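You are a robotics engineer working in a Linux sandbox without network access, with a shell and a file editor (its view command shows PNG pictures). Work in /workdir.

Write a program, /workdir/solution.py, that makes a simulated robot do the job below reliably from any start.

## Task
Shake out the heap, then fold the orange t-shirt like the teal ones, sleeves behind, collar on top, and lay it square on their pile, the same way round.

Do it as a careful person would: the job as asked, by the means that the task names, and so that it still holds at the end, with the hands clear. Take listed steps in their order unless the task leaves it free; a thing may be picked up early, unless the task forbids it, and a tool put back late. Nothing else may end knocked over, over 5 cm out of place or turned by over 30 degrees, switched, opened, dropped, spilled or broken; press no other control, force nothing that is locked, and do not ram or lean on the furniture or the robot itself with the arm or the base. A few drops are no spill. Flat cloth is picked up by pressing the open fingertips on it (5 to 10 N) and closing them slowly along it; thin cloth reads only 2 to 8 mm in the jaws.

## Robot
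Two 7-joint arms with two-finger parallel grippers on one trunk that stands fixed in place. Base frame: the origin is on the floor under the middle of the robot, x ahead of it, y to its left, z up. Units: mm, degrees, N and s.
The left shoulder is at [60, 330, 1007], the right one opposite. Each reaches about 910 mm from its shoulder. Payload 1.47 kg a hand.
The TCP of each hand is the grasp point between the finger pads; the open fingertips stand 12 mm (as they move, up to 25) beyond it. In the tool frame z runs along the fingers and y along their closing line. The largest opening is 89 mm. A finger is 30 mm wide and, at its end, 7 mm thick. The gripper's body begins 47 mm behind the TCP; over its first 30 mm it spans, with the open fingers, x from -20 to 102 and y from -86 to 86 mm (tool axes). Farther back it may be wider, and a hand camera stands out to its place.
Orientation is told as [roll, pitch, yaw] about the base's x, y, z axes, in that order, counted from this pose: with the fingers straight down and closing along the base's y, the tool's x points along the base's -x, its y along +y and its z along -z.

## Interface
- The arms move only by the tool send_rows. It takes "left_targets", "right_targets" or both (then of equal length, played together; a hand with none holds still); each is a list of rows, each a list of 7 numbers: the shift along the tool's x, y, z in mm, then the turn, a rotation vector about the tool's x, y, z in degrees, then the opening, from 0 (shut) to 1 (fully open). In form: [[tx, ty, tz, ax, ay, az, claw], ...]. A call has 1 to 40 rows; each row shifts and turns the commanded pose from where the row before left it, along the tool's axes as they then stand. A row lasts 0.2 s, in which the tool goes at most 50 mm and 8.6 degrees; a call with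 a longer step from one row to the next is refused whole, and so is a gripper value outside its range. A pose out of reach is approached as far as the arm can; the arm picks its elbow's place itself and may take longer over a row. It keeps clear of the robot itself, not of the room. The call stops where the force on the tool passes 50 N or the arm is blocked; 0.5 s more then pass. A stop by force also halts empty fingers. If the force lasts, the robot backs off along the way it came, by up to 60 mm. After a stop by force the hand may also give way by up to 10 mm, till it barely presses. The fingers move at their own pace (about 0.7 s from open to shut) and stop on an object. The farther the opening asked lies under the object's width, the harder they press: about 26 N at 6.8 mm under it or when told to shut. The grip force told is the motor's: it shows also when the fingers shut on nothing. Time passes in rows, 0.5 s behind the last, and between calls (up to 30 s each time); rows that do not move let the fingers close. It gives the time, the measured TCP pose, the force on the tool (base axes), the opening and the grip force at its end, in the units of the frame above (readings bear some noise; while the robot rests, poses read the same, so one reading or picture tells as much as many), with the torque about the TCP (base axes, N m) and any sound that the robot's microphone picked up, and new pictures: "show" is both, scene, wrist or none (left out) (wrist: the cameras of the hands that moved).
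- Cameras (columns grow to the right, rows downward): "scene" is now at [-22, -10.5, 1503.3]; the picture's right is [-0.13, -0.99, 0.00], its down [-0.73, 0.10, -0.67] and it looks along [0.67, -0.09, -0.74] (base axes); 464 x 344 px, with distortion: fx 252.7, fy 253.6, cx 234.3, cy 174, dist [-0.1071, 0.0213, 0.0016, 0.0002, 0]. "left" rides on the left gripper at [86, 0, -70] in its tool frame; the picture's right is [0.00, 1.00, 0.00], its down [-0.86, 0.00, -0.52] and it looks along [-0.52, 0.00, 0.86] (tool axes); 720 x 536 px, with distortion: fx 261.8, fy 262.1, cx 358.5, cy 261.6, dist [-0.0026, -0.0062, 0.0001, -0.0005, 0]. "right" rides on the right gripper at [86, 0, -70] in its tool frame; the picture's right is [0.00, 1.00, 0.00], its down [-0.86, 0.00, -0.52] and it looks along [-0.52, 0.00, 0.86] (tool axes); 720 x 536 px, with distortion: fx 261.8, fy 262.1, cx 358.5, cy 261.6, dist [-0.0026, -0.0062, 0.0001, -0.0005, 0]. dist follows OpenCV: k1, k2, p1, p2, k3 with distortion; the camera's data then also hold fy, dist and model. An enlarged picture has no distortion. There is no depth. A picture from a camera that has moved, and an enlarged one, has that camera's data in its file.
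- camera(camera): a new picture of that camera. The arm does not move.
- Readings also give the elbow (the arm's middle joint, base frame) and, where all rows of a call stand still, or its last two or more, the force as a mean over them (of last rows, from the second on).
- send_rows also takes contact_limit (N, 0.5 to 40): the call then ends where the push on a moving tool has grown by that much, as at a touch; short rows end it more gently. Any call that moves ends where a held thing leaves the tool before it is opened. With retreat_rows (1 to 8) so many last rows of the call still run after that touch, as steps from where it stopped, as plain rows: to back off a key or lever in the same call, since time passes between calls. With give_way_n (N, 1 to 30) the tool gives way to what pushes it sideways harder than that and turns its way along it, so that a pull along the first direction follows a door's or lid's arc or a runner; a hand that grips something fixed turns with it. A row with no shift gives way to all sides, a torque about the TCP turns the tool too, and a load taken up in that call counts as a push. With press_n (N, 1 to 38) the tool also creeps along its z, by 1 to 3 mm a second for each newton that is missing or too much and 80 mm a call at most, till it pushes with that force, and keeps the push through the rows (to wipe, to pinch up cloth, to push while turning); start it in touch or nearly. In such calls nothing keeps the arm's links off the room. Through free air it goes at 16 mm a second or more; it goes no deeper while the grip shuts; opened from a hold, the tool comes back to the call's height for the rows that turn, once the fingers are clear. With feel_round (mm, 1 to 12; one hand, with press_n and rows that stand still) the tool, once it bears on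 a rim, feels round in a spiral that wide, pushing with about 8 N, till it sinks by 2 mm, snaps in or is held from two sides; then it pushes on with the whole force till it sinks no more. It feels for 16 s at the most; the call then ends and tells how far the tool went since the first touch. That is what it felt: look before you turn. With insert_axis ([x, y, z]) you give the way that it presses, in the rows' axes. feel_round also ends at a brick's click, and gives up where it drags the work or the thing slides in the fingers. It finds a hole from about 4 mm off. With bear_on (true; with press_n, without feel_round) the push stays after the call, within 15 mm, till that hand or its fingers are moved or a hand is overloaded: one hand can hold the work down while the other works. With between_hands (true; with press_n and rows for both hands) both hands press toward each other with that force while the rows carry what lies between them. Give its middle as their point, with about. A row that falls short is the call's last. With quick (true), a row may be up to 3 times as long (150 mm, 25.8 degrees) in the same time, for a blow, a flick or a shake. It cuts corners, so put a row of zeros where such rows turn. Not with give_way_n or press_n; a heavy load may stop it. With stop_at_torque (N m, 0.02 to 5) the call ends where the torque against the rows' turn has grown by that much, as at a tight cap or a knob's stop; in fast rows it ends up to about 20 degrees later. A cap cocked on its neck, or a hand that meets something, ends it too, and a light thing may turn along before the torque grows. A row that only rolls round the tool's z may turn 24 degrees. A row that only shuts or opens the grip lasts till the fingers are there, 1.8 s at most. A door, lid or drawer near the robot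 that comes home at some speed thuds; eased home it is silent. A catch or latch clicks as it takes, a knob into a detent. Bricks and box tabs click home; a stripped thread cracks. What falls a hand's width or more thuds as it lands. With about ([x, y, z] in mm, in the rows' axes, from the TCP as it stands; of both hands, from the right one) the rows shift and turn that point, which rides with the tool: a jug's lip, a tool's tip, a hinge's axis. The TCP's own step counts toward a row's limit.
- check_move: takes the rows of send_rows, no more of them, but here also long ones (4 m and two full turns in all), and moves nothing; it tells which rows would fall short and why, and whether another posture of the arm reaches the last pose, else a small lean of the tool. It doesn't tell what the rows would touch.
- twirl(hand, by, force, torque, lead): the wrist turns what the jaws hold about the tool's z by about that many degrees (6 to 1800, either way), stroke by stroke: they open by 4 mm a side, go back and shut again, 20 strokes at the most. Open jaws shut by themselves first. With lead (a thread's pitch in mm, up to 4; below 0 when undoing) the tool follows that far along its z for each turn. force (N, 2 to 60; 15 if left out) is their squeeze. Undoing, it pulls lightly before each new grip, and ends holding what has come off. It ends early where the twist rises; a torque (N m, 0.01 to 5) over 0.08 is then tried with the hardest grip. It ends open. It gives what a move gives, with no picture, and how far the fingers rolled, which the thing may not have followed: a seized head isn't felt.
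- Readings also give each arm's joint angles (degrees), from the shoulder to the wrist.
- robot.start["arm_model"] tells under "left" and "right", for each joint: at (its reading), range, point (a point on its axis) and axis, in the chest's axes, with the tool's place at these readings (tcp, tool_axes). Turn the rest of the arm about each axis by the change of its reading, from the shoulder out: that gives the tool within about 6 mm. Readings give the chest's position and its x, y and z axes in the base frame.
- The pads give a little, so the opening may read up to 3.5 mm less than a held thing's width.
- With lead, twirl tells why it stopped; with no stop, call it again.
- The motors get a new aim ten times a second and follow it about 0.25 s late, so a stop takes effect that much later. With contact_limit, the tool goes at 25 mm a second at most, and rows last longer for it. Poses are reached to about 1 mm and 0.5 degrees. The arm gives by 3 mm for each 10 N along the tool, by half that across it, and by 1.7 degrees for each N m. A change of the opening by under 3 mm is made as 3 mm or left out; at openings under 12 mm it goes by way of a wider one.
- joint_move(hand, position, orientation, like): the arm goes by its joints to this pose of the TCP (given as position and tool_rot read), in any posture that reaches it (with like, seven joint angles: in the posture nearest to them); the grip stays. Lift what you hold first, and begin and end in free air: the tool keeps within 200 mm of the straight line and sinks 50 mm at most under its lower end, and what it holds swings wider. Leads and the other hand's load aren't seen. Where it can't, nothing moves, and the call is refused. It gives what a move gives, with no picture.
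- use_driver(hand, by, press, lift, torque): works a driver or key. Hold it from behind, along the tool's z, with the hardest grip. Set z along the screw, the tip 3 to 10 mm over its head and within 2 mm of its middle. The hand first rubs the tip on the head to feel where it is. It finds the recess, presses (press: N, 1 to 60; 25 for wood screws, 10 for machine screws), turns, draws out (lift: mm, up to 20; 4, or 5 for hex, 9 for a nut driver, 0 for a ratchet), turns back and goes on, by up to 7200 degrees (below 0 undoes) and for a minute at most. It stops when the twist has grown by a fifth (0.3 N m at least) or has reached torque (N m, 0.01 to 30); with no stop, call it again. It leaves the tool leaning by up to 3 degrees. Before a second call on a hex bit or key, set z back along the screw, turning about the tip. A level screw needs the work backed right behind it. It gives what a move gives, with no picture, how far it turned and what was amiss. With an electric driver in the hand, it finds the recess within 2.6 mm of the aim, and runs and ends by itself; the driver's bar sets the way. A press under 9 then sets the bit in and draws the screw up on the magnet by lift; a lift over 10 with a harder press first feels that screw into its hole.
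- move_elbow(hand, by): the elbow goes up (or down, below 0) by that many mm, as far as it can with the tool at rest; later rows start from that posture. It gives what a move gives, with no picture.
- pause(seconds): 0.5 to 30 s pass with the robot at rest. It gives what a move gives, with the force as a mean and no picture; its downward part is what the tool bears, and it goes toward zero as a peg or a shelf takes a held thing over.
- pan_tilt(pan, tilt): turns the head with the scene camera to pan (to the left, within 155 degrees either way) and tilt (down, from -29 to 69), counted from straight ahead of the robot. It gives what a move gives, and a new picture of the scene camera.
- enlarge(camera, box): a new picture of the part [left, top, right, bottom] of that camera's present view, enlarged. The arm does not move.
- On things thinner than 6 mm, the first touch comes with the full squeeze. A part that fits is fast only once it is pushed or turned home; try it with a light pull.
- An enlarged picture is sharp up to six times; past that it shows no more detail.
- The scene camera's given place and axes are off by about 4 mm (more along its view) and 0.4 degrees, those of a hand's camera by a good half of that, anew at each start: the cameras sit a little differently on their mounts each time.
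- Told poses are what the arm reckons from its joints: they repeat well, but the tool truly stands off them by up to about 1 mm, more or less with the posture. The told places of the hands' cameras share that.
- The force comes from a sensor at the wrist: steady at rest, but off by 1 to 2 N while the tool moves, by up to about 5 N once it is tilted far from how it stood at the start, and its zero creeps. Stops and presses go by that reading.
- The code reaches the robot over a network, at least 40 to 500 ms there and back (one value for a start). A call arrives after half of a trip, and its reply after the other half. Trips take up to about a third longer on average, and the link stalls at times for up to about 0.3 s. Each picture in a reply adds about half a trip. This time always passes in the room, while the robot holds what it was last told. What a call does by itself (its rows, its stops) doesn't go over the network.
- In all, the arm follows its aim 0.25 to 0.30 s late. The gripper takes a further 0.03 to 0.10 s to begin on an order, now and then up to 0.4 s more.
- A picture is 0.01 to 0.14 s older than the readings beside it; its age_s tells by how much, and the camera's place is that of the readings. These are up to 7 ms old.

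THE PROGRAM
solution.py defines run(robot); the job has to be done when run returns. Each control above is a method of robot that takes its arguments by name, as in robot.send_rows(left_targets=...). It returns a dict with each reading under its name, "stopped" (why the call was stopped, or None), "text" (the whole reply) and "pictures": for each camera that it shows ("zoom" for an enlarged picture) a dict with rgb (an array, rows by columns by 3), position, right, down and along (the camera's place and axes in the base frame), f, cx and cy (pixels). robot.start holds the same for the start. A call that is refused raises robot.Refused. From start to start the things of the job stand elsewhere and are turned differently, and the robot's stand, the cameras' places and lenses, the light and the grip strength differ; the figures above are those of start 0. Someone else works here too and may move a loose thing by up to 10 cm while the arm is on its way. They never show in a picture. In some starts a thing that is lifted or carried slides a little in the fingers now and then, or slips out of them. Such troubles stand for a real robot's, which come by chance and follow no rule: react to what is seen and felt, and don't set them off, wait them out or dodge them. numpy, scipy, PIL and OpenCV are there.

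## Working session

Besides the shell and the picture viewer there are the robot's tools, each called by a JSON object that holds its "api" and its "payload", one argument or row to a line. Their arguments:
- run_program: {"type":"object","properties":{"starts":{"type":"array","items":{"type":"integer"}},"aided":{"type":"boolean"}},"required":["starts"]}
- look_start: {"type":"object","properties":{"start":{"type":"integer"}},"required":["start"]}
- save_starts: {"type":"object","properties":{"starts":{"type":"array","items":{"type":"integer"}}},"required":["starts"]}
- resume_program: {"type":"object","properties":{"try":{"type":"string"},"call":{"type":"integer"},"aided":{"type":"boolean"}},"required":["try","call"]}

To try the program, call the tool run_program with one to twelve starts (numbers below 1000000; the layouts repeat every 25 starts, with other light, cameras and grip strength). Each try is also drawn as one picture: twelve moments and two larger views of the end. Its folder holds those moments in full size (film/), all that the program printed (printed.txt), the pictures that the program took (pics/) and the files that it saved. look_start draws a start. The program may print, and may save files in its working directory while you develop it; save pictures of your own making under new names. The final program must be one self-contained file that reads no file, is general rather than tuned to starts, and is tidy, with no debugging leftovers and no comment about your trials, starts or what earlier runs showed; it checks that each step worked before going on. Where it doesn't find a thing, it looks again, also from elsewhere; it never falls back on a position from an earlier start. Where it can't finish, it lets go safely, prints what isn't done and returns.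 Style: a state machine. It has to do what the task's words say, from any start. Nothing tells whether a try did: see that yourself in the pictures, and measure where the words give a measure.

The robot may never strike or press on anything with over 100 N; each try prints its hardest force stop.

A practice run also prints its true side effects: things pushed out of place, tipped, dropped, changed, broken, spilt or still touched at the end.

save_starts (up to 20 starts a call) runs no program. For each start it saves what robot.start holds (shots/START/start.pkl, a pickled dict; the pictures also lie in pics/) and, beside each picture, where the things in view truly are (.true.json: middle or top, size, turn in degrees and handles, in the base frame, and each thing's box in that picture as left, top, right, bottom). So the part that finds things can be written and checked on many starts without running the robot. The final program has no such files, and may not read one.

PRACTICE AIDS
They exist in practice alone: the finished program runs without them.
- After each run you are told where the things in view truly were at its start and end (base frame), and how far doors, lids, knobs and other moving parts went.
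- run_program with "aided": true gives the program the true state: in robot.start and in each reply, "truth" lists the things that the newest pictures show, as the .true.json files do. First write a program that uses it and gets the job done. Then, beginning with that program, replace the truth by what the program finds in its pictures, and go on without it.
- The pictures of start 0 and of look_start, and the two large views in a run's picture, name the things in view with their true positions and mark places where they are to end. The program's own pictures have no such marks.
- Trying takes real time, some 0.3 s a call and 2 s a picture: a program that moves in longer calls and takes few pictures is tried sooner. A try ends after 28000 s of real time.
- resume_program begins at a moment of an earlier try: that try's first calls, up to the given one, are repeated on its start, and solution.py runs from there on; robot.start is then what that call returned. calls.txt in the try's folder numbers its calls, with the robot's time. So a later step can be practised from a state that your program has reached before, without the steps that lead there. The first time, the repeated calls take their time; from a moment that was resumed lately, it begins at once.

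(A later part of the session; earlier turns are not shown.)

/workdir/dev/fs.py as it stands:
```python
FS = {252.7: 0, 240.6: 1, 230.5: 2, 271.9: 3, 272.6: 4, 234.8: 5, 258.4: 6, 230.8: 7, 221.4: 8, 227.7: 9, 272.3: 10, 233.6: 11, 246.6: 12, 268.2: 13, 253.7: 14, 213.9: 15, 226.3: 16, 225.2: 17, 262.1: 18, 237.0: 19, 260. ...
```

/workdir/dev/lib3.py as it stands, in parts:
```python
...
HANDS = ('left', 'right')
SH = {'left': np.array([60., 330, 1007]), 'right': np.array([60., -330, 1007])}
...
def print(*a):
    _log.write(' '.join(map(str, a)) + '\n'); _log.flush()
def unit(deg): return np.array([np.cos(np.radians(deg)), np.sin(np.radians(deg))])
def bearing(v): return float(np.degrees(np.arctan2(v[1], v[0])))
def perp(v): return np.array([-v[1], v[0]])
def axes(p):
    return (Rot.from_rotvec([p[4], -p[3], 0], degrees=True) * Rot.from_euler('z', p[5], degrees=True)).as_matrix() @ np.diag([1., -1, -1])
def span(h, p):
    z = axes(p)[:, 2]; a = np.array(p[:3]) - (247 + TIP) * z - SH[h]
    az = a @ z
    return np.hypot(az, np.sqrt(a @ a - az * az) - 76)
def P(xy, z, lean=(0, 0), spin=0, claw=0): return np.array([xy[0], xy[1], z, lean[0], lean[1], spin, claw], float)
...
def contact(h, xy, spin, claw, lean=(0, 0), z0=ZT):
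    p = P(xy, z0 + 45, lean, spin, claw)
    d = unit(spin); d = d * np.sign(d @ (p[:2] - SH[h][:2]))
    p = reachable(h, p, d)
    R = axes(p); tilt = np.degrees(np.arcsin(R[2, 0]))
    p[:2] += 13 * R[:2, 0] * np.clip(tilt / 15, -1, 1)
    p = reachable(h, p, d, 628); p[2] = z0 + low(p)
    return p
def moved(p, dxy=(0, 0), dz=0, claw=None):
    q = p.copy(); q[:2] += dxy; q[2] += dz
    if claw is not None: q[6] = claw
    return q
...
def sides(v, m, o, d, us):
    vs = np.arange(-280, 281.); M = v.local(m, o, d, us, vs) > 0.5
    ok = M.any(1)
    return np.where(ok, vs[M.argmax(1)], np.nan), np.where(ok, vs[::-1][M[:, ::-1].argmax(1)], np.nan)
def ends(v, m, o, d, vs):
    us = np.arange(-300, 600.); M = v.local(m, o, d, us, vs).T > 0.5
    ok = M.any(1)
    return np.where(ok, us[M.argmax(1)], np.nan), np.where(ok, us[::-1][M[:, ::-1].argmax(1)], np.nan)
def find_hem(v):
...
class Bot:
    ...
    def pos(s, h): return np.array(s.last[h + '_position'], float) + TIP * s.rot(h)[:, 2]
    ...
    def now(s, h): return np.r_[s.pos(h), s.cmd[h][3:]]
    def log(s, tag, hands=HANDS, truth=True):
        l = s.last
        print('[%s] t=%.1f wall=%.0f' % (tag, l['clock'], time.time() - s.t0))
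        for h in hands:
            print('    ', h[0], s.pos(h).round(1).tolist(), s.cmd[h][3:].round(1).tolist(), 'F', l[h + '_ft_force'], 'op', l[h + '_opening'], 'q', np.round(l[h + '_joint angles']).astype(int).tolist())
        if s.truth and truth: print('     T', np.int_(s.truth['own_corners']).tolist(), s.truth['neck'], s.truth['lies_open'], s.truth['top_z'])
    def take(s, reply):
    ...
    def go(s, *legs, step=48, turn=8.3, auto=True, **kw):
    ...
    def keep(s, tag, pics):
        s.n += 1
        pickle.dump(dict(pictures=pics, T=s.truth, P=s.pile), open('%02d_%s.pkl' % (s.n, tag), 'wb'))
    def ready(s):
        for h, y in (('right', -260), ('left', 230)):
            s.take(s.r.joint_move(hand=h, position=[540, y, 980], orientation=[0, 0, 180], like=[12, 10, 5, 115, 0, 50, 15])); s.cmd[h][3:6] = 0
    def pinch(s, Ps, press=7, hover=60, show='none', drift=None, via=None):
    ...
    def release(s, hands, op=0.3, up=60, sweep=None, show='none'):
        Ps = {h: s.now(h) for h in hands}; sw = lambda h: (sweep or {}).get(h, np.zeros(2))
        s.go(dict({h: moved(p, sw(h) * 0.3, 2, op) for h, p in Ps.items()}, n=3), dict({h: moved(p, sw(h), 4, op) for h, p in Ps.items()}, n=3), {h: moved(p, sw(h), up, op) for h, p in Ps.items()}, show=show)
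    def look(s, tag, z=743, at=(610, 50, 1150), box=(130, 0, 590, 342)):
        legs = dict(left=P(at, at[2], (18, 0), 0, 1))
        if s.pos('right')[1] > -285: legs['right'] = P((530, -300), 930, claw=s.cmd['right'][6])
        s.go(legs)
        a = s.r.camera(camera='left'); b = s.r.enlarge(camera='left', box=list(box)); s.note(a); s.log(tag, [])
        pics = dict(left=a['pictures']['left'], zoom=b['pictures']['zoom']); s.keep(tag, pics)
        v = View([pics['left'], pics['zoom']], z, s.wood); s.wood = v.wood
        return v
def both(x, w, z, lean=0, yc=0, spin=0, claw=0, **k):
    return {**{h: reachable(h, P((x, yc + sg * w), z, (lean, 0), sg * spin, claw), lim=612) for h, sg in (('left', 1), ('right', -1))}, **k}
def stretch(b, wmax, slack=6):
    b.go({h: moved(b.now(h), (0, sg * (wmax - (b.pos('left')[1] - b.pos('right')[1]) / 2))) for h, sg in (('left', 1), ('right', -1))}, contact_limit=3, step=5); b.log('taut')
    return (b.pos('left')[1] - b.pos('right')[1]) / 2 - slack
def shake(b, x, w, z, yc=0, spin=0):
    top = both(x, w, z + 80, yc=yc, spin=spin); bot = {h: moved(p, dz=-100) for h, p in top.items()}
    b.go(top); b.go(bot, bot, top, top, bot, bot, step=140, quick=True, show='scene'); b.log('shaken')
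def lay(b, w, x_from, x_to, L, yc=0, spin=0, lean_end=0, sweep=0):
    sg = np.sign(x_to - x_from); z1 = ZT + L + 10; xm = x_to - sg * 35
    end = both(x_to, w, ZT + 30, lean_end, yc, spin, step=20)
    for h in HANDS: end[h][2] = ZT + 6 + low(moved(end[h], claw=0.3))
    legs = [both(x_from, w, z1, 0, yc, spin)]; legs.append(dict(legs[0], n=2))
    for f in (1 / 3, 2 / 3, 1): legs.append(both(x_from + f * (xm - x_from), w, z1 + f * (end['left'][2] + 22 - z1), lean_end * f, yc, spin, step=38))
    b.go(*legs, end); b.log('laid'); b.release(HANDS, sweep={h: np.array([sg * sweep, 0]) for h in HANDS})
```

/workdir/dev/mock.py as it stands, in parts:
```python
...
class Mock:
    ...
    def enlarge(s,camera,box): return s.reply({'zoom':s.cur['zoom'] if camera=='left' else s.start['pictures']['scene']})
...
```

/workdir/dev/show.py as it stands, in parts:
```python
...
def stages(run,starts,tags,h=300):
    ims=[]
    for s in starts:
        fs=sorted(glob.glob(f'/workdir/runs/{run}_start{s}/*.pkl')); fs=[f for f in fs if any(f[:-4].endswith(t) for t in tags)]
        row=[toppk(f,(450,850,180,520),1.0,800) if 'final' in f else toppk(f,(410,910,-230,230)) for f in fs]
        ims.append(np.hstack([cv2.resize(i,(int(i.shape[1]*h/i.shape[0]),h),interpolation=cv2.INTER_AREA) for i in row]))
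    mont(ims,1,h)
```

```bash
cd /workdir; cat > dev/e6.py <<'E'
def aim(tip, z, x, claw=0):
    """pose with fingers along z and the tool's x as near to x as can be"""
    z = z / np.linalg.norm(z); tilt = np.degrees(np.arccos(-z[2])); lean = tilt * z[:2] / max(np.hypot(z[0], z[1]), 1e-9)
    R = axes(P((0, 0), 0, lean, 0))
    return P(tip, tip[2], lean, np.degrees(np.arctan2(-x @ R[:, 1], x @ R[:, 0])), claw)
def within(h, tip, z, x, lim=630):
    far = tip - SH[h]; far = far / np.linalg.norm(far); best = None
    for f in np.arange(0, 1, 0.02):
        p = aim(tip, (1 - f) * z + f * far, x); s = span(h, p)
        if s <= lim: return p, True
        if best is None or s < best[0]: best = s, p
    return best[1], False
def tips(b):
    oc = np.array(b.truth['own_corners'])[2:, :2]; return oc[np.argsort(oc[:, 1])]
def pass1(b, swap):
    b.pinch(dict(right=contact('right', tips(b)[0], 0, .5)), hover=130, via=[dict(left=P((540, 240), 920, claw=.5))])
    b.go(dict(right=moved(b.now('right'), dz=25)), dict(right=P((660, -165), 770)), show='scene')
    b.pinch(dict(left=contact('left', tips(b)[1], 0, .5)), hover=130)
    b.go(dict(left=moved(b.now('left'), dz=35)), both(640, 150, 950), both(640, 170, 1080))
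    w = stretch(b, 260); shake(b, 640, w, 1080)
    b.keep('hang', dict(zoom=b.r.enlarge(camera='scene', box=[130, 50, 330, 200])['pictures']['zoom']))
    if swap:
        def pair(y, z, a, r, far='left'):
            e = unit(a) * r; c = np.array([645, y])
            return dict(left=P(c + e, z, (0, 0), a - 90), right=P(c - e, z, (0, 0), a - 90))
        b.go(pair(80, 1070, 45, 170), pair(150, 1040, 0, 150), dict(pair(-20, 800, 0, 150), step=35), dict(pair(-40, 762, 0, 150), step=20)); b.log('turned')
        at = {h: b.pos(h)[:2] for h in HANDS}
        b.release(HANDS, op=.5, up=110)
        b.go(dict(left=P((690, 170), 900, claw=.5), right=P((560, -220), 900, claw=.5)))
        b.go(dict(left=P((560, 170), 900, claw=.5), right=P((660, -200), 900, claw=.5)), show='scene'); b.log('swapped')
        b.pinch(dict(left=contact('left', at['right'], 0, .5), right=contact('right', at['left'], 0, .5)), hover=100)
        def pair(y, z, a, r):
            e = unit(a) * r; c = np.array([645, y])
            return dict(left=P(c + e, z, (0, 0), (a - 180) * .5), right=P(c - e, z, (0, 0), (a - 180) * .5))
        b.go({h: moved(b.now(h), dz=40) for h in HANDS}, pair(20, 1000, 170, 150), pair(10, 1080, 130, 160), both(640, 170, 1080))
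        w = stretch(b, 260); shake(b, 640, w, 1080)
        b.keep('hang', dict(zoom=b.r.enlarge(camera='scene', box=[130, 50, 330, 200])['pictures']['zoom']))
    lay(b, w, 770, 490, 290, yc=0)
def hempass(b, v, V):
    sc, o, d, W = find_hem(v); print('hem', sc, o, d, W)
    Ps = {}; drift = {}
    for h, sg in (('left', 1), ('right', -1)):
        n = perp(d) * np.sign(perp(d)[1]) * sg
        u = np.nanmedian(ends(v, v.shirt, o, d, np.arange(120, 141.) * np.sign(n @ perp(d)))[0])
        Ps[h] = contact(h, o + d * (u + 12) + n * (W / 2 - 18), -sg * 90, .35); drift[h] = d * 15
    b.pinch(Ps, drift=drift, hover=100)
    sp = -90
    b.go({h: moved(b.now(h), dz=40) for h in HANDS}, both(660, 122, 1000, spin=sp), both(620, 118, 1200, spin=sp))
    w = stretch(b, 170); shake(b, 620, w, 1200, spin=sp)
    lay(b, w, V['xf'], 475, 420, yc=20, spin=sp, lean_end=V['hlean'], sweep=15)
def tuck(b, v, o, d, sg, V):
    n = perp(d) * sg; far = 'left' if sg > 0 else 'right'; near = 'right' if sg > 0 else 'left'
    v0 = V['v0']; op = V['op']; H = V['H']
    e0, e1 = ends(v, v.shirt, o, d, sg * np.arange(v0 - 8, v0 + 9.)); u0, u1 = np.nanmedian(e0), np.nanmedian(e1); print('tuck', sg, u0, u1)
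    a = o + n * v0 + d * (u0 + V['ins']); a = a + d * max(0, 462 - a[0])
    Ps = {far: contact(far, o + n * v0 + d * (u1 - V['ins']), bearing(d), op), near: contact(near, a, bearing(d), op, lean=d * V['nlean'])}
    b.pinch(Ps, hover=70, show='wrist', via=[{far: moved(Ps[far], n * 90 - d * 80, 130), near: moved(Ps[near], -n * 200, 130)}])
    Q = {h: b.now(h) for h in HANDS}
    def at(s, z, pull=0, lean=0, **k):
        leg = {}
        for h, q in Q.items():
            p = moved(q, -n * s + d * pull * (0.5 if h == far else -0.5), z); p[3:5] -= n * lean; leg[h] = p
        return {**leg, **k}
    b.go(at(8, 22, 0, step=15))
    pull = 0
    if V['ten']:
        g0 = (b.pos(far) - b.pos(near)) @ np.r_[d, 0]
        b.go(at(8, 22, 24), contact_limit=V['ten'], step=3); pull = (b.pos(far) - b.pos(near)) @ np.r_[d, 0] - g0 - 2; b.log('ttaut'); print('pull', pull)
    b.go(at(H * V['k'] * .5, H * .55, pull, step=30), at(H * V['k'], H, pull, step=30), at(H * V['k'], H, pull, n=2), show='both'); b.log('ttop')
    el = V['elean']; zl = 7 + np.sin(np.radians(el)) * 20
    b.go(at(H * V['k'] * .5, H * .55, pull, el * .3, step=22), at(20, 32, pull, el * .8, step=22), at(9 - V['over'], zl, pull * .5, el, step=10), show='wrist'); b.log('tdown')
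    b.release(HANDS, op=.3, sweep={h: n * V['sweep'] for h in HANDS}, up=90)
    b.go({far: moved(b.now(far), n * 70 - d * 120, 60), near: moved(b.now(near), -n * 230, 50)})
def mid(b, v, o, d, V):
    us = np.arange(30, 380, 10.); lo, hi = sides(v, v.shirt, o, d, us); print('strip', lo, hi)
    e0, e1 = ends(v, v.shirt, o, d, np.arange(-70, 71, 5.)); u0, u1 = np.nanmedian(e0), np.nanmax(e1)
    Lc = V['Lc']; uf = u1 - Lc; print('len', u0, u1, uf)
    l, r = sides(v, v.shirt, o, d, np.arange(uf - 15, uf + 16.)); n = perp(d); op = V['mop']
    Ps = dict(left=contact('left', o + d * uf + n * (np.nanmedian(r) - V['mins']), bearing(d) + 90, op), right=contact('right', o + d * uf + n * (np.nanmedian(l) + V['mins']), bearing(d) - 90, op))
    b.pinch(Ps, hover=70, show='wrist', via=[dict(left=moved(Ps['left'], n * 70, 130), right=moved(Ps['right'], -n * 70, 130))], press=V['mpress'])
    Q = {h: b.now(h) for h in HANDS}
    at = lambda s, z, pull=0, **k: {**{h: moved(Q[h], d * s + n * pull * sg / 2, z) for h, sg in (('left', 1), ('right', -1))}, **k}
    b.go(at(10, 35, step=20)); g0 = (b.pos('left') - b.pos('right'))[:2] @ n
    b.go(at(10, 35, 20), contact_limit=2, step=3); pull = (b.pos('left') - b.pos('right'))[:2] @ n - g0 - 3; b.log('mtaut'); print('pull', pull)
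    w = (g0 + pull) / 2
    b.go(at(V['peel'] * .6, 140, pull, step=30), at(V['peel'], 240, pull, step=30), at(V['peel'] * .7, 305, pull, step=30), show='both'); b.log('mhang')
    b.keep('mhang', dict(zoom=b.r.enlarge(camera='scene', box=[150, 60, 310, 180])['pictures']['zoom']))
    pc = np.array(b.pile['centre'][:2]); pd = unit(b.pile['yaw'] + 90); pn = perp(pd); ZP = 782; hold = 13
    print('pile', pc, pd)
    def pose(s, z, lean, **k):
        zd = np.r_[pd * np.sin(np.radians(lean)), -np.cos(np.radians(lean))]
        for back in np.arange(0, 80, 2.):
            for psi in np.arange(0, V['psi'] + 1, 4.):
                e = pn * np.cos(np.radians(psi)) + pd * np.sin(np.radians(psi)); c = pc + pd * (s - back)
                tip = np.r_[c - w * e, z]
                if np.linalg.norm(tip - SH['right']) < V['D']: break
            else: continue
            break
        r, ok = within('right', tip, zd, -np.r_[e, 0]); l, _ = within('left', np.r_[c + w * e, z], zd, np.r_[e, 0])
        print('pose', s, back, psi, ok, r.round().tolist(), round(span('right', r)))
        return dict(left=l, right=r, **k)
    ll = V['lean']; s0 = 114 - V['e']; z0 = ZP + Lc - hold + V['dz']; s1 = -114 + hold
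    b.go(pose(20, z0 + 45, ll * .7, step=35), pose(s0, z0 + 22, ll, step=25), auto=False, show='both'); b.log('over')
    le = V['le']; legs = [pose(s0, z0, ll, step=12)]
    for f in (.15, .35, .6, .85): legs.append(pose(s0 + f * (s1 - s0), z0 + f * (ZP + 26 - z0), ll + f * (le - ll), step=20))
    b.go(*legs[:3], auto=False, show='both'); b.log('touch')
    b.go(*legs[3:], pose(s1, ZP + 17, le, step=10), auto=False, show='both'); b.log('laid')
    Q = {h: b.now(h) for h in HANDS}
    b.go(dict({h: moved(q, dz=1, claw=.35) for h, q in Q.items()}, n=3), dict({h: moved(q, -pd * 45, 8, .35) for h, q in Q.items()}, step=12), {h: moved(q, -pd * 45, 110, .35) for h, q in Q.items()}, show='both'); b.log('free')
    b.go(dict(right=P((520, 0), 940, (0, 0), -45, .35)), dict(right=P((530, -290), 930, claw=.35)))
    b.look('final', 800, at=(pc[0] - 40, pc[1], 1020))
BASE = dict(xf=880, hlean=10, v0=97, op=.33, ins=17, nlean=15, H=130, k=1., ten=2, over=5, elean=15, sweep=20, Lc=232, mop=.4, mins=16, mpress=7, peel=100, psi=20, D=895, lean=55, e=20, dz=0, le=35)
VARS = {0: {}, 5: dict(H=100, op=.4, mop=.5, lean=30, e=10), 7: dict(k=.8, over=0, elean=0, mop=.3, lean=75, e=35), 8: dict(op=.25, over=10, elean=25, peel=30, lean=30, e=0, le=50), 10: dict(H=150, k=.8, ten=0, mop=.5, mins=24, psi=0, D=905), 12: dict(sweep=0, elean=25, nlean=0, peel=150, dz=-12, le=20),
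        1: dict(hlean=0, nlean=0), 2: dict(op=.4, ins=25, D=908, psi=28, lean=75, e=35), 3: dict(k=.6, H=135, mpress=10, le=55), 4: dict(hlean=20, elean=0, sweep=28, mins=10, dz=10), 6: dict(ten=4, op=.28, mop=.33, lean=40, psi=0), 9: dict(H=115, over=12, nlean=25, peel=0, lean=75, e=20, le=45)}
def run(robot):
    k = FS[round(robot.start['pictures']['scene']['f'], 1)]; V = {**BASE, **VARS[k]}; print(k, V)
    b = Bot(robot); faceup = b.truth['neck'][0] < 650
    b.ready(); pass1(b, faceup); v = b.look('pass1'); hempass(b, v, V); v = b.look('pass2')
    sc, o, d, W = find_hem(v); print('hem', sc, o, d, W)
    tuck(b, v, o, d, 1, V); v = b.look('side')
    us = np.arange(40, 370, 10.); lo, hi = sides(v, v.shirt, o, d, us); print('edge', hi)
    tuck(b, v, o, d, -1, V); v = b.look('side')
    mid(b, v, o, d, V)
E
cat dev/lib3.py dev/fs.py dev/e6.py > solution.py; R=runs/008_start9; python3 dev/mock.py 0,2 $R/01_pass1.pkl $R/02_pass2.pkl $R/02_pass2.pkl runs/008_start0/04_side.pkl; grep -E "pose|tuck|len|pull" /tmp/mock/log.txt
```

```text
0 ok t 137 calls 70
2 ok t 164 calls 82
tuck 1 0.0 414.0
pull 12.400000000000034
tuck -1 -1.0 403.0
pull 12.400000000000034
len -4.0 421.0 189.0
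pull 7.0
pose 20 0.0 0.0 True [667.0, 271.0, 1046.0, 56.0, 12.0, -82.0, 0.0] 630
pose 79 0.0 0.0 True [726.0, 276.0, 1023.0, 76.0, 21.0, -77.0, 0.0] 630
pose 79 0.0 0.0 True [726.0, 276.0, 1001.0, 76.0, 21.0, -77.0, 0.0] 629
pose 52.0 0.0 0.0 True [699.0, 274.0, 972.0, 70.0, 11.0, -82.0, 0.0] 628
pose 16.000000000000007 0.0 0.0 True [663.0, 271.0, 933.0, 61.0, 5.0, -85.0, 0.0] 623
pose -29.0 0.0 0.0 True [619.0, 267.0, 885.0, 51.0, 4.0, -85.0, 0.0] 608
pose -74.0 0.0 0.0 True [574.0, 263.0, 837.0, 41.0, 4.0, -85.0, 0.0] 598
pose -101 0.0 0.0 True [547.0, 261.0, 799.0, 35.0, 3.0, -85.0, 0.0] 594
```

{"api": "run_program", "payload": {
  "starts": [0,5,7,8,10,12,1,2,3,4,6,9],
  "aided": true
}}

```text
start 0: the program ran to its end; ended at 199 s after 70 calls; force stops 0; side effects: none; picture: runs/009_start0/film.png
truly, at the start (base frame, mm): orange t-shirt middle [641.0, -41.0, 772.0], its own corners (two of the hem, then the upper outer ends) [[562.0, -45.0, 741.0], [634.0, -36.0, 741.0], [690.0, -139.0, 741.0], [586.0, 36.0, 741.0]], the middle of its top edge [725.0, -63.0, 745.0], 21% lying open; folded teal t-shirt middle [623.0, 356.0, 771.0], turned -92.0 degrees; folded teal t-shirt middle [633.0, 345.0, 750.0], turned -95.0 degrees
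truly, at the end (base frame, mm): orange t-shirt middle [612.0, 358.0, 781.0], its own corners (two of the hem, then the upper outer ends) [[645.0, 440.0, 742.0], [663.0, 241.0, 742.0], [652.0, 323.0, 787.0], [673.0, 459.0, 743.0]], the middle of its top edge [737.0, 331.0, 783.0], 42% lying open; folded teal t-shirt middle [633.0, 345.0, 750.0], turned -95.0 degrees; washing basket middle [828.0, -340.0, 780.0], turned -168.0 degrees

start 5: the program ran to its end; ended at 199 s after 71 calls; force stops 0; side effects: none; picture: runs/009_start5/film.png
truly, at the start (base frame, mm): orange t-shirt middle [641.0, -41.0, 772.0], its own corners (two of the hem, then the upper outer ends) [[562.0, -45.0, 741.0], [634.0, -36.0, 741.0], [690.0, -139.0, 741.0], [586.0, 36.0, 741.0]], the middle of its top edge [725.0, -63.0, 745.0], 21% lying open; folded teal t-shirt middle [635.0, 356.0, 771.0], turned -88.0 degrees; folded teal t-shirt middle [646.0, 349.0, 750.0], turned -91.0 degrees
truly, at the end (base frame, mm): orange t-shirt middle [622.0, 356.0, 794.0], its own corners (two of the hem, then the upper outer ends) [[688.0, 464.0, 766.0], [700.0, 267.0, 783.0], [646.0, 308.0, 800.0], [668.0, 409.0, 785.0]], the middle of its top edge [735.0, 355.0, 783.0], 35% lying open; folded teal t-shirt middle [635.0, 356.0, 771.0], turned -88.0 degrees; folded teal t-shirt middle [646.0, 349.0, 750.0], turned -91.0 degrees; washing basket middle [850.0, -337.0, 780.0], turned -175.0 degrees

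start 7: the program ran to its end; ended at 180 s after 70 calls; force stops 0; side effects: none; picture: runs/009_start7/film.png
truly, at the start (base frame, mm): orange t-shirt middle [641.0, -41.0, 772.0], its own corners (two of the hem, then the upper outer ends) [[562.0, -45.0, 741.0], [634.0, -36.0, 741.0], [690.0, -139.0, 741.0], [586.0, 36.0, 741.0]], the middle of its top edge [725.0, -63.0, 745.0], 21% lying open; folded teal t-shirt middle [633.0, 353.0, 771.0], turned -91.0 degrees; folded teal t-shirt middle [643.0, 343.0, 750.0], turned -94.0 degrees
truly, at the end (base frame, mm): orange t-shirt middle [627.0, 352.0, 790.0], its own corners (two of the hem, then the upper outer ends) [[659.0, 444.0, 759.0], [675.0, 255.0, 774.0], [657.0, 275.0, 795.0], [669.0, 429.0, 785.0]], the middle of its top edge [762.0, 336.0, 764.0], 39% lying open; folded teal t-shirt middle [633.0, 353.0, 771.0], turned -91.0 degrees; folded teal t-shirt middle [643.0, 343.0, 750.0], turned -94.0 degrees; washing basket middle [890.0, -333.0, 780.0], turned -177.0 degrees

start 8: the program ran to its end; ended at 186 s after 70 calls; force stops 0; side effects: none; picture: runs/009_start8/film.png
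truly, at the start (base frame, mm): orange t-shirt middle [641.0, -41.0, 772.0], its own corners (two of the hem, then the upper outer ends) [[562.0, -45.0, 741.0], [634.0, -36.0, 741.0], [690.0, -139.0, 741.0], [586.0, 36.0, 741.0]], the middle of its top edge [725.0, -63.0, 745.0], 21% lying open; folded teal t-shirt middle [605.0, 353.0, 771.0], turned -97.0 degrees; folded teal t-shirt middle [614.0, 338.0, 750.0], turned -100.0 degrees
truly, at the end (base frame, mm): orange t-shirt middle [608.0, 282.0, 783.0], its own corners (two of the hem, then the upper outer ends) [[590.0, 466.0, 790.0], [523.0, 269.0, 797.0], [561.0, 239.0, 741.0], [602.0, 244.0, 765.0]], the middle of its top edge [612.0, 158.0, 742.0], 40% lying open; folded teal t-shirt middle [605.0, 353.0, 771.0], turned -97.0 degrees; folded teal t-shirt middle [614.0, 338.0, 750.0], turned -100.0 degrees; washing basket middle [917.0, -344.0, 780.0], turned 180.0 degrees

start 10: the program ran to its end; ended at 183 s after 69 calls; force stops 0; side effects: none; picture: runs/009_start10/film.png
truly, at the start (base frame, mm): orange t-shirt middle [641.0, -41.0, 772.0], its own corners (two of the hem, then the upper outer ends) [[562.0, -45.0, 741.0], [634.0, -36.0, 741.0], [690.0, -139.0, 741.0], [586.0, 36.0, 741.0]], the middle of its top edge [725.0, -63.0, 745.0], 21% lying open
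truly, at the end (base frame, mm): orange t-shirt middle [616.0, 353.0, 790.0], its own corners (two of the hem, then the upper outer ends) [[681.0, 448.0, 786.0], [679.0, 234.0, 743.0], [653.0, 289.0, 795.0], [675.0, 397.0, 791.0]], the middle of its top edge [738.0, 358.0, 783.0], 36% lying open; folded teal t-shirt middle [634.0, 354.0, 771.0], turned -86.0 degrees; folded teal t-shirt middle [647.0, 349.0, 750.0], turned -89.0 degrees; washing basket middle [905.0, -336.0, 780.0], turned -170.0 degrees

start 12: the program ran to its end; ended at 183 s after 73 calls; force stops 0; side effects: none; picture: runs/009_start12/film.png
truly, at the start (base frame, mm): orange t-shirt middle [641.0, -41.0, 772.0], its own corners (two of the hem, then the upper outer ends) [[562.0, -45.0, 741.0], [634.0, -36.0, 741.0], [690.0, -139.0, 741.0], [586.0, 36.0, 741.0]], the middle of its top edge [725.0, -63.0, 745.0], 21% lying open; folded teal t-shirt middle [642.0, 356.0, 771.0], turned -87.0 degrees; folded teal t-shirt middle [653.0, 349.0, 750.0], turned -90.0 degrees
truly, at the end (base frame, mm): orange t-shirt middle [636.0, 370.0, 777.0], its own corners (two of the hem, then the upper outer ends) [[654.0, 492.0, 741.0], [716.0, 261.0, 765.0], [637.0, 192.0, 747.0], [704.0, 475.0, 764.0]], the middle of its top edge [759.0, 373.0, 777.0], 46% lying open; folded teal t-shirt middle [642.0, 356.0, 771.0], turned -87.0 degrees; folded teal t-shirt middle [653.0, 349.0, 750.0], turned -90.0 degrees; washing basket middle [874.0, -323.0, 780.0], turned 174.0 degrees

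start 1: the program ran to its end; ended at 225 s after 82 calls; force stops 0; side effects: none; picture: runs/009_start1/film.png
truly, at the start (base frame, mm): orange t-shirt middle [635.0, -59.0, 772.0], its own corners (two of the hem, then the upper outer ends) [[714.0, -54.0, 741.0], [642.0, -63.0, 741.0], [586.0, 39.0, 741.0], [690.0, -136.0, 741.0]], the middle of its top edge [551.0, -37.0, 745.0], 20% lying open
truly, at the end (base frame, mm): orange t-shirt middle [610.0, 356.0, 790.0], its own corners (two of the hem, then the upper outer ends) [[638.0, 446.0, 742.0], [636.0, 259.0, 758.0], [676.0, 278.0, 782.0], [671.0, 456.0, 778.0]], the middle of its top edge [709.0, 374.0, 786.0], 36% lying open; folded teal t-shirt middle [612.0, 356.0, 771.0], turned -86.0 degrees; folded teal t-shirt middle [626.0, 351.0, 750.0], turned -89.0 degrees; washing basket middle [871.0, -318.0, 780.0], turned 176.0 degrees

start 2: the program ran to its end; ended at 223 s after 84 calls; force stops 0; side effects: none; picture: runs/009_start2/film.png
truly, at the start (base frame, mm): orange t-shirt middle [635.0, -59.0, 772.0], its own corners (two of the hem, then the upper outer ends) [[714.0, -54.0, 741.0], [642.0, -63.0, 741.0], [586.0, 39.0, 741.0], [690.0, -136.0, 741.0]], the middle of its top edge [551.0, -37.0, 745.0], 20% lying open; folded teal t-shirt middle [643.0, 349.0, 771.0], turned -69.0 degrees; folded teal t-shirt middle [655.0, 347.0, 750.0], turned -72.0 degrees
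truly, at the end (base frame, mm): orange t-shirt middle [632.0, 348.0, 790.0], its own corners (two of the hem, then the upper outer ends) [[661.0, 460.0, 763.0], [713.0, 274.0, 772.0], [723.0, 299.0, 783.0], [666.0, 409.0, 789.0]], the middle of its top edge [734.0, 398.0, 783.0], 37% lying open; folded teal t-shirt middle [643.0, 349.0, 771.0], turned -69.0 degrees; folded teal t-shirt middle [655.0, 347.0, 750.0], turned -72.0 degrees; washing basket middle [893.0, -333.0, 780.0], turned -171.0 degrees

start 3: the program ran to its end; ended at 237 s after 82 calls; force stops 0; side effects: none; picture: runs/009_start3/film.png
truly, at the start (base frame, mm): orange t-shirt middle [635.0, -59.0, 772.0], its own corners (two of the hem, then the upper outer ends) [[714.0, -54.0, 741.0], [642.0, -63.0, 741.0], [586.0, 39.0, 741.0], [690.0, -136.0, 741.0]], the middle of its top edge [551.0, -37.0, 745.0], 20% lying open
truly, at the end (base frame, mm): orange t-shirt middle [605.0, 359.0, 785.0], its own corners (two of the hem, then the upper outer ends) [[649.0, 479.0, 751.0], [629.0, 261.0, 769.0], [650.0, 252.0, 756.0], [644.0, 428.0, 798.0]], the middle of its top edge [719.0, 382.0, 783.0], 40% lying open; folded teal t-shirt middle [619.0, 355.0, 771.0], turned -89.0 degrees; folded teal t-shirt middle [630.0, 347.0, 750.0], turned -92.0 degrees; washing basket middle [828.0, -338.0, 780.0], turned 179.0 degrees

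start 4: the program ran to its end; ended at 196 s after 88 calls; force stops 1, the hardest at 50 N; side effects: none; picture: runs/009_start4/film.png
truly, at the start (base frame, mm): orange t-shirt middle [635.0, -59.0, 772.0], its own corners (two of the hem, then the upper outer ends) [[714.0, -54.0, 741.0], [642.0, -63.0, 741.0], [586.0, 39.0, 741.0], [690.0, -136.0, 741.0]], the middle of its top edge [551.0, -37.0, 745.0], 20% lying open
truly, at the end (base frame, mm): orange t-shirt middle [549.0, 41.0, 749.0], its own corners (two of the hem, then the upper outer ends) [[669.0, 163.0, 742.0], [696.0, -70.0, 742.0], [540.0, -155.0, 750.0], [525.0, 223.0, 749.0]], the middle of its top edge [587.0, 25.0, 746.0], 56% lying open; folded teal t-shirt middle [642.0, 356.0, 771.0], turned -87.0 degrees; folded teal t-shirt middle [653.0, 349.0, 750.0], turned -90.0 degrees; washing basket middle [834.0, -362.0, 780.0], turned -177.0 degrees

start 6: the program ran to its end; ended at 239 s after 84 calls; force stops 0; side effects: none; picture: runs/009_start6/film.png
truly, at the start (base frame, mm): orange t-shirt middle [635.0, -59.0, 772.0], its own corners (two of the hem, then the upper outer ends) [[714.0, -54.0, 741.0], [642.0, -63.0, 741.0], [586.0, 39.0, 741.0], [690.0, -136.0, 741.0]], the middle of its top edge [551.0, -37.0, 745.0], 20% lying open; folded teal t-shirt middle [639.0, 356.0, 771.0], turned -92.0 degrees; folded teal t-shirt middle [649.0, 345.0, 750.0], turned -95.0 degrees
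truly, at the end (base frame, mm): orange t-shirt middle [636.0, 350.0, 788.0], its own corners (two of the hem, then the upper outer ends) [[686.0, 439.0, 785.0], [652.0, 256.0, 758.0], [677.0, 242.0, 768.0], [657.0, 418.0, 794.0]], the middle of its top edge [767.0, 360.0, 764.0], 40% lying open; folded teal t-shirt middle [639.0, 356.0, 771.0], turned -92.0 degrees; folded teal t-shirt middle [649.0, 345.0, 750.0], turned -95.0 degrees; washing basket middle [878.0, -361.0, 780.0], turned -176.0 degrees

start 9: the program ran to its end; ended at 232 s after 84 calls; force stops 0; side effects: none; picture: runs/009_start9/film.png
truly, at the start (base frame, mm): orange t-shirt middle [635.0, -59.0, 772.0], its own corners (two of the hem, then the upper outer ends) [[714.0, -54.0, 741.0], [642.0, -63.0, 741.0], [586.0, 39.0, 741.0], [690.0, -136.0, 741.0]], the middle of its top edge [551.0, -37.0, 745.0], 20% lying open; folded teal t-shirt middle [633.0, 357.0, 771.0], turned -92.0 degrees; folded teal t-shirt middle [643.0, 347.0, 750.0], turned -94.0 degrees
truly, at the end (base frame, mm): orange t-shirt middle [618.0, 355.0, 792.0], its own corners (two of the hem, then the upper outer ends) [[682.0, 485.0, 741.0], [659.0, 254.0, 756.0], [660.0, 270.0, 785.0], [672.0, 414.0, 789.0]], the middle of its top edge [739.0, 348.0, 783.0], 36% lying open; folded teal t-shirt middle [633.0, 357.0, 771.0], turned -92.0 degrees; folded teal t-shirt middle [643.0, 347.0, 750.0], turned -94.0 degrees; washing basket middle [866.0, -357.0, 780.0], turned 178.0 degrees
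```

```bash
cd /workdir; python3 -c "
import sys; sys.path.insert(0,'dev')
from show import *
stages('009',[0,5,7,8,10,12],['pass1','pass2','side','final'],h=290)
"; cp /tmp/m.png /tmp/m1.png; python3 -c "
import sys; sys.path.insert(0,'dev')
from show import *
stages('009',[1,2,3,4,6,9],['pass1','pass2','side','final'],h=290)
"
```

```text
(no output)
```

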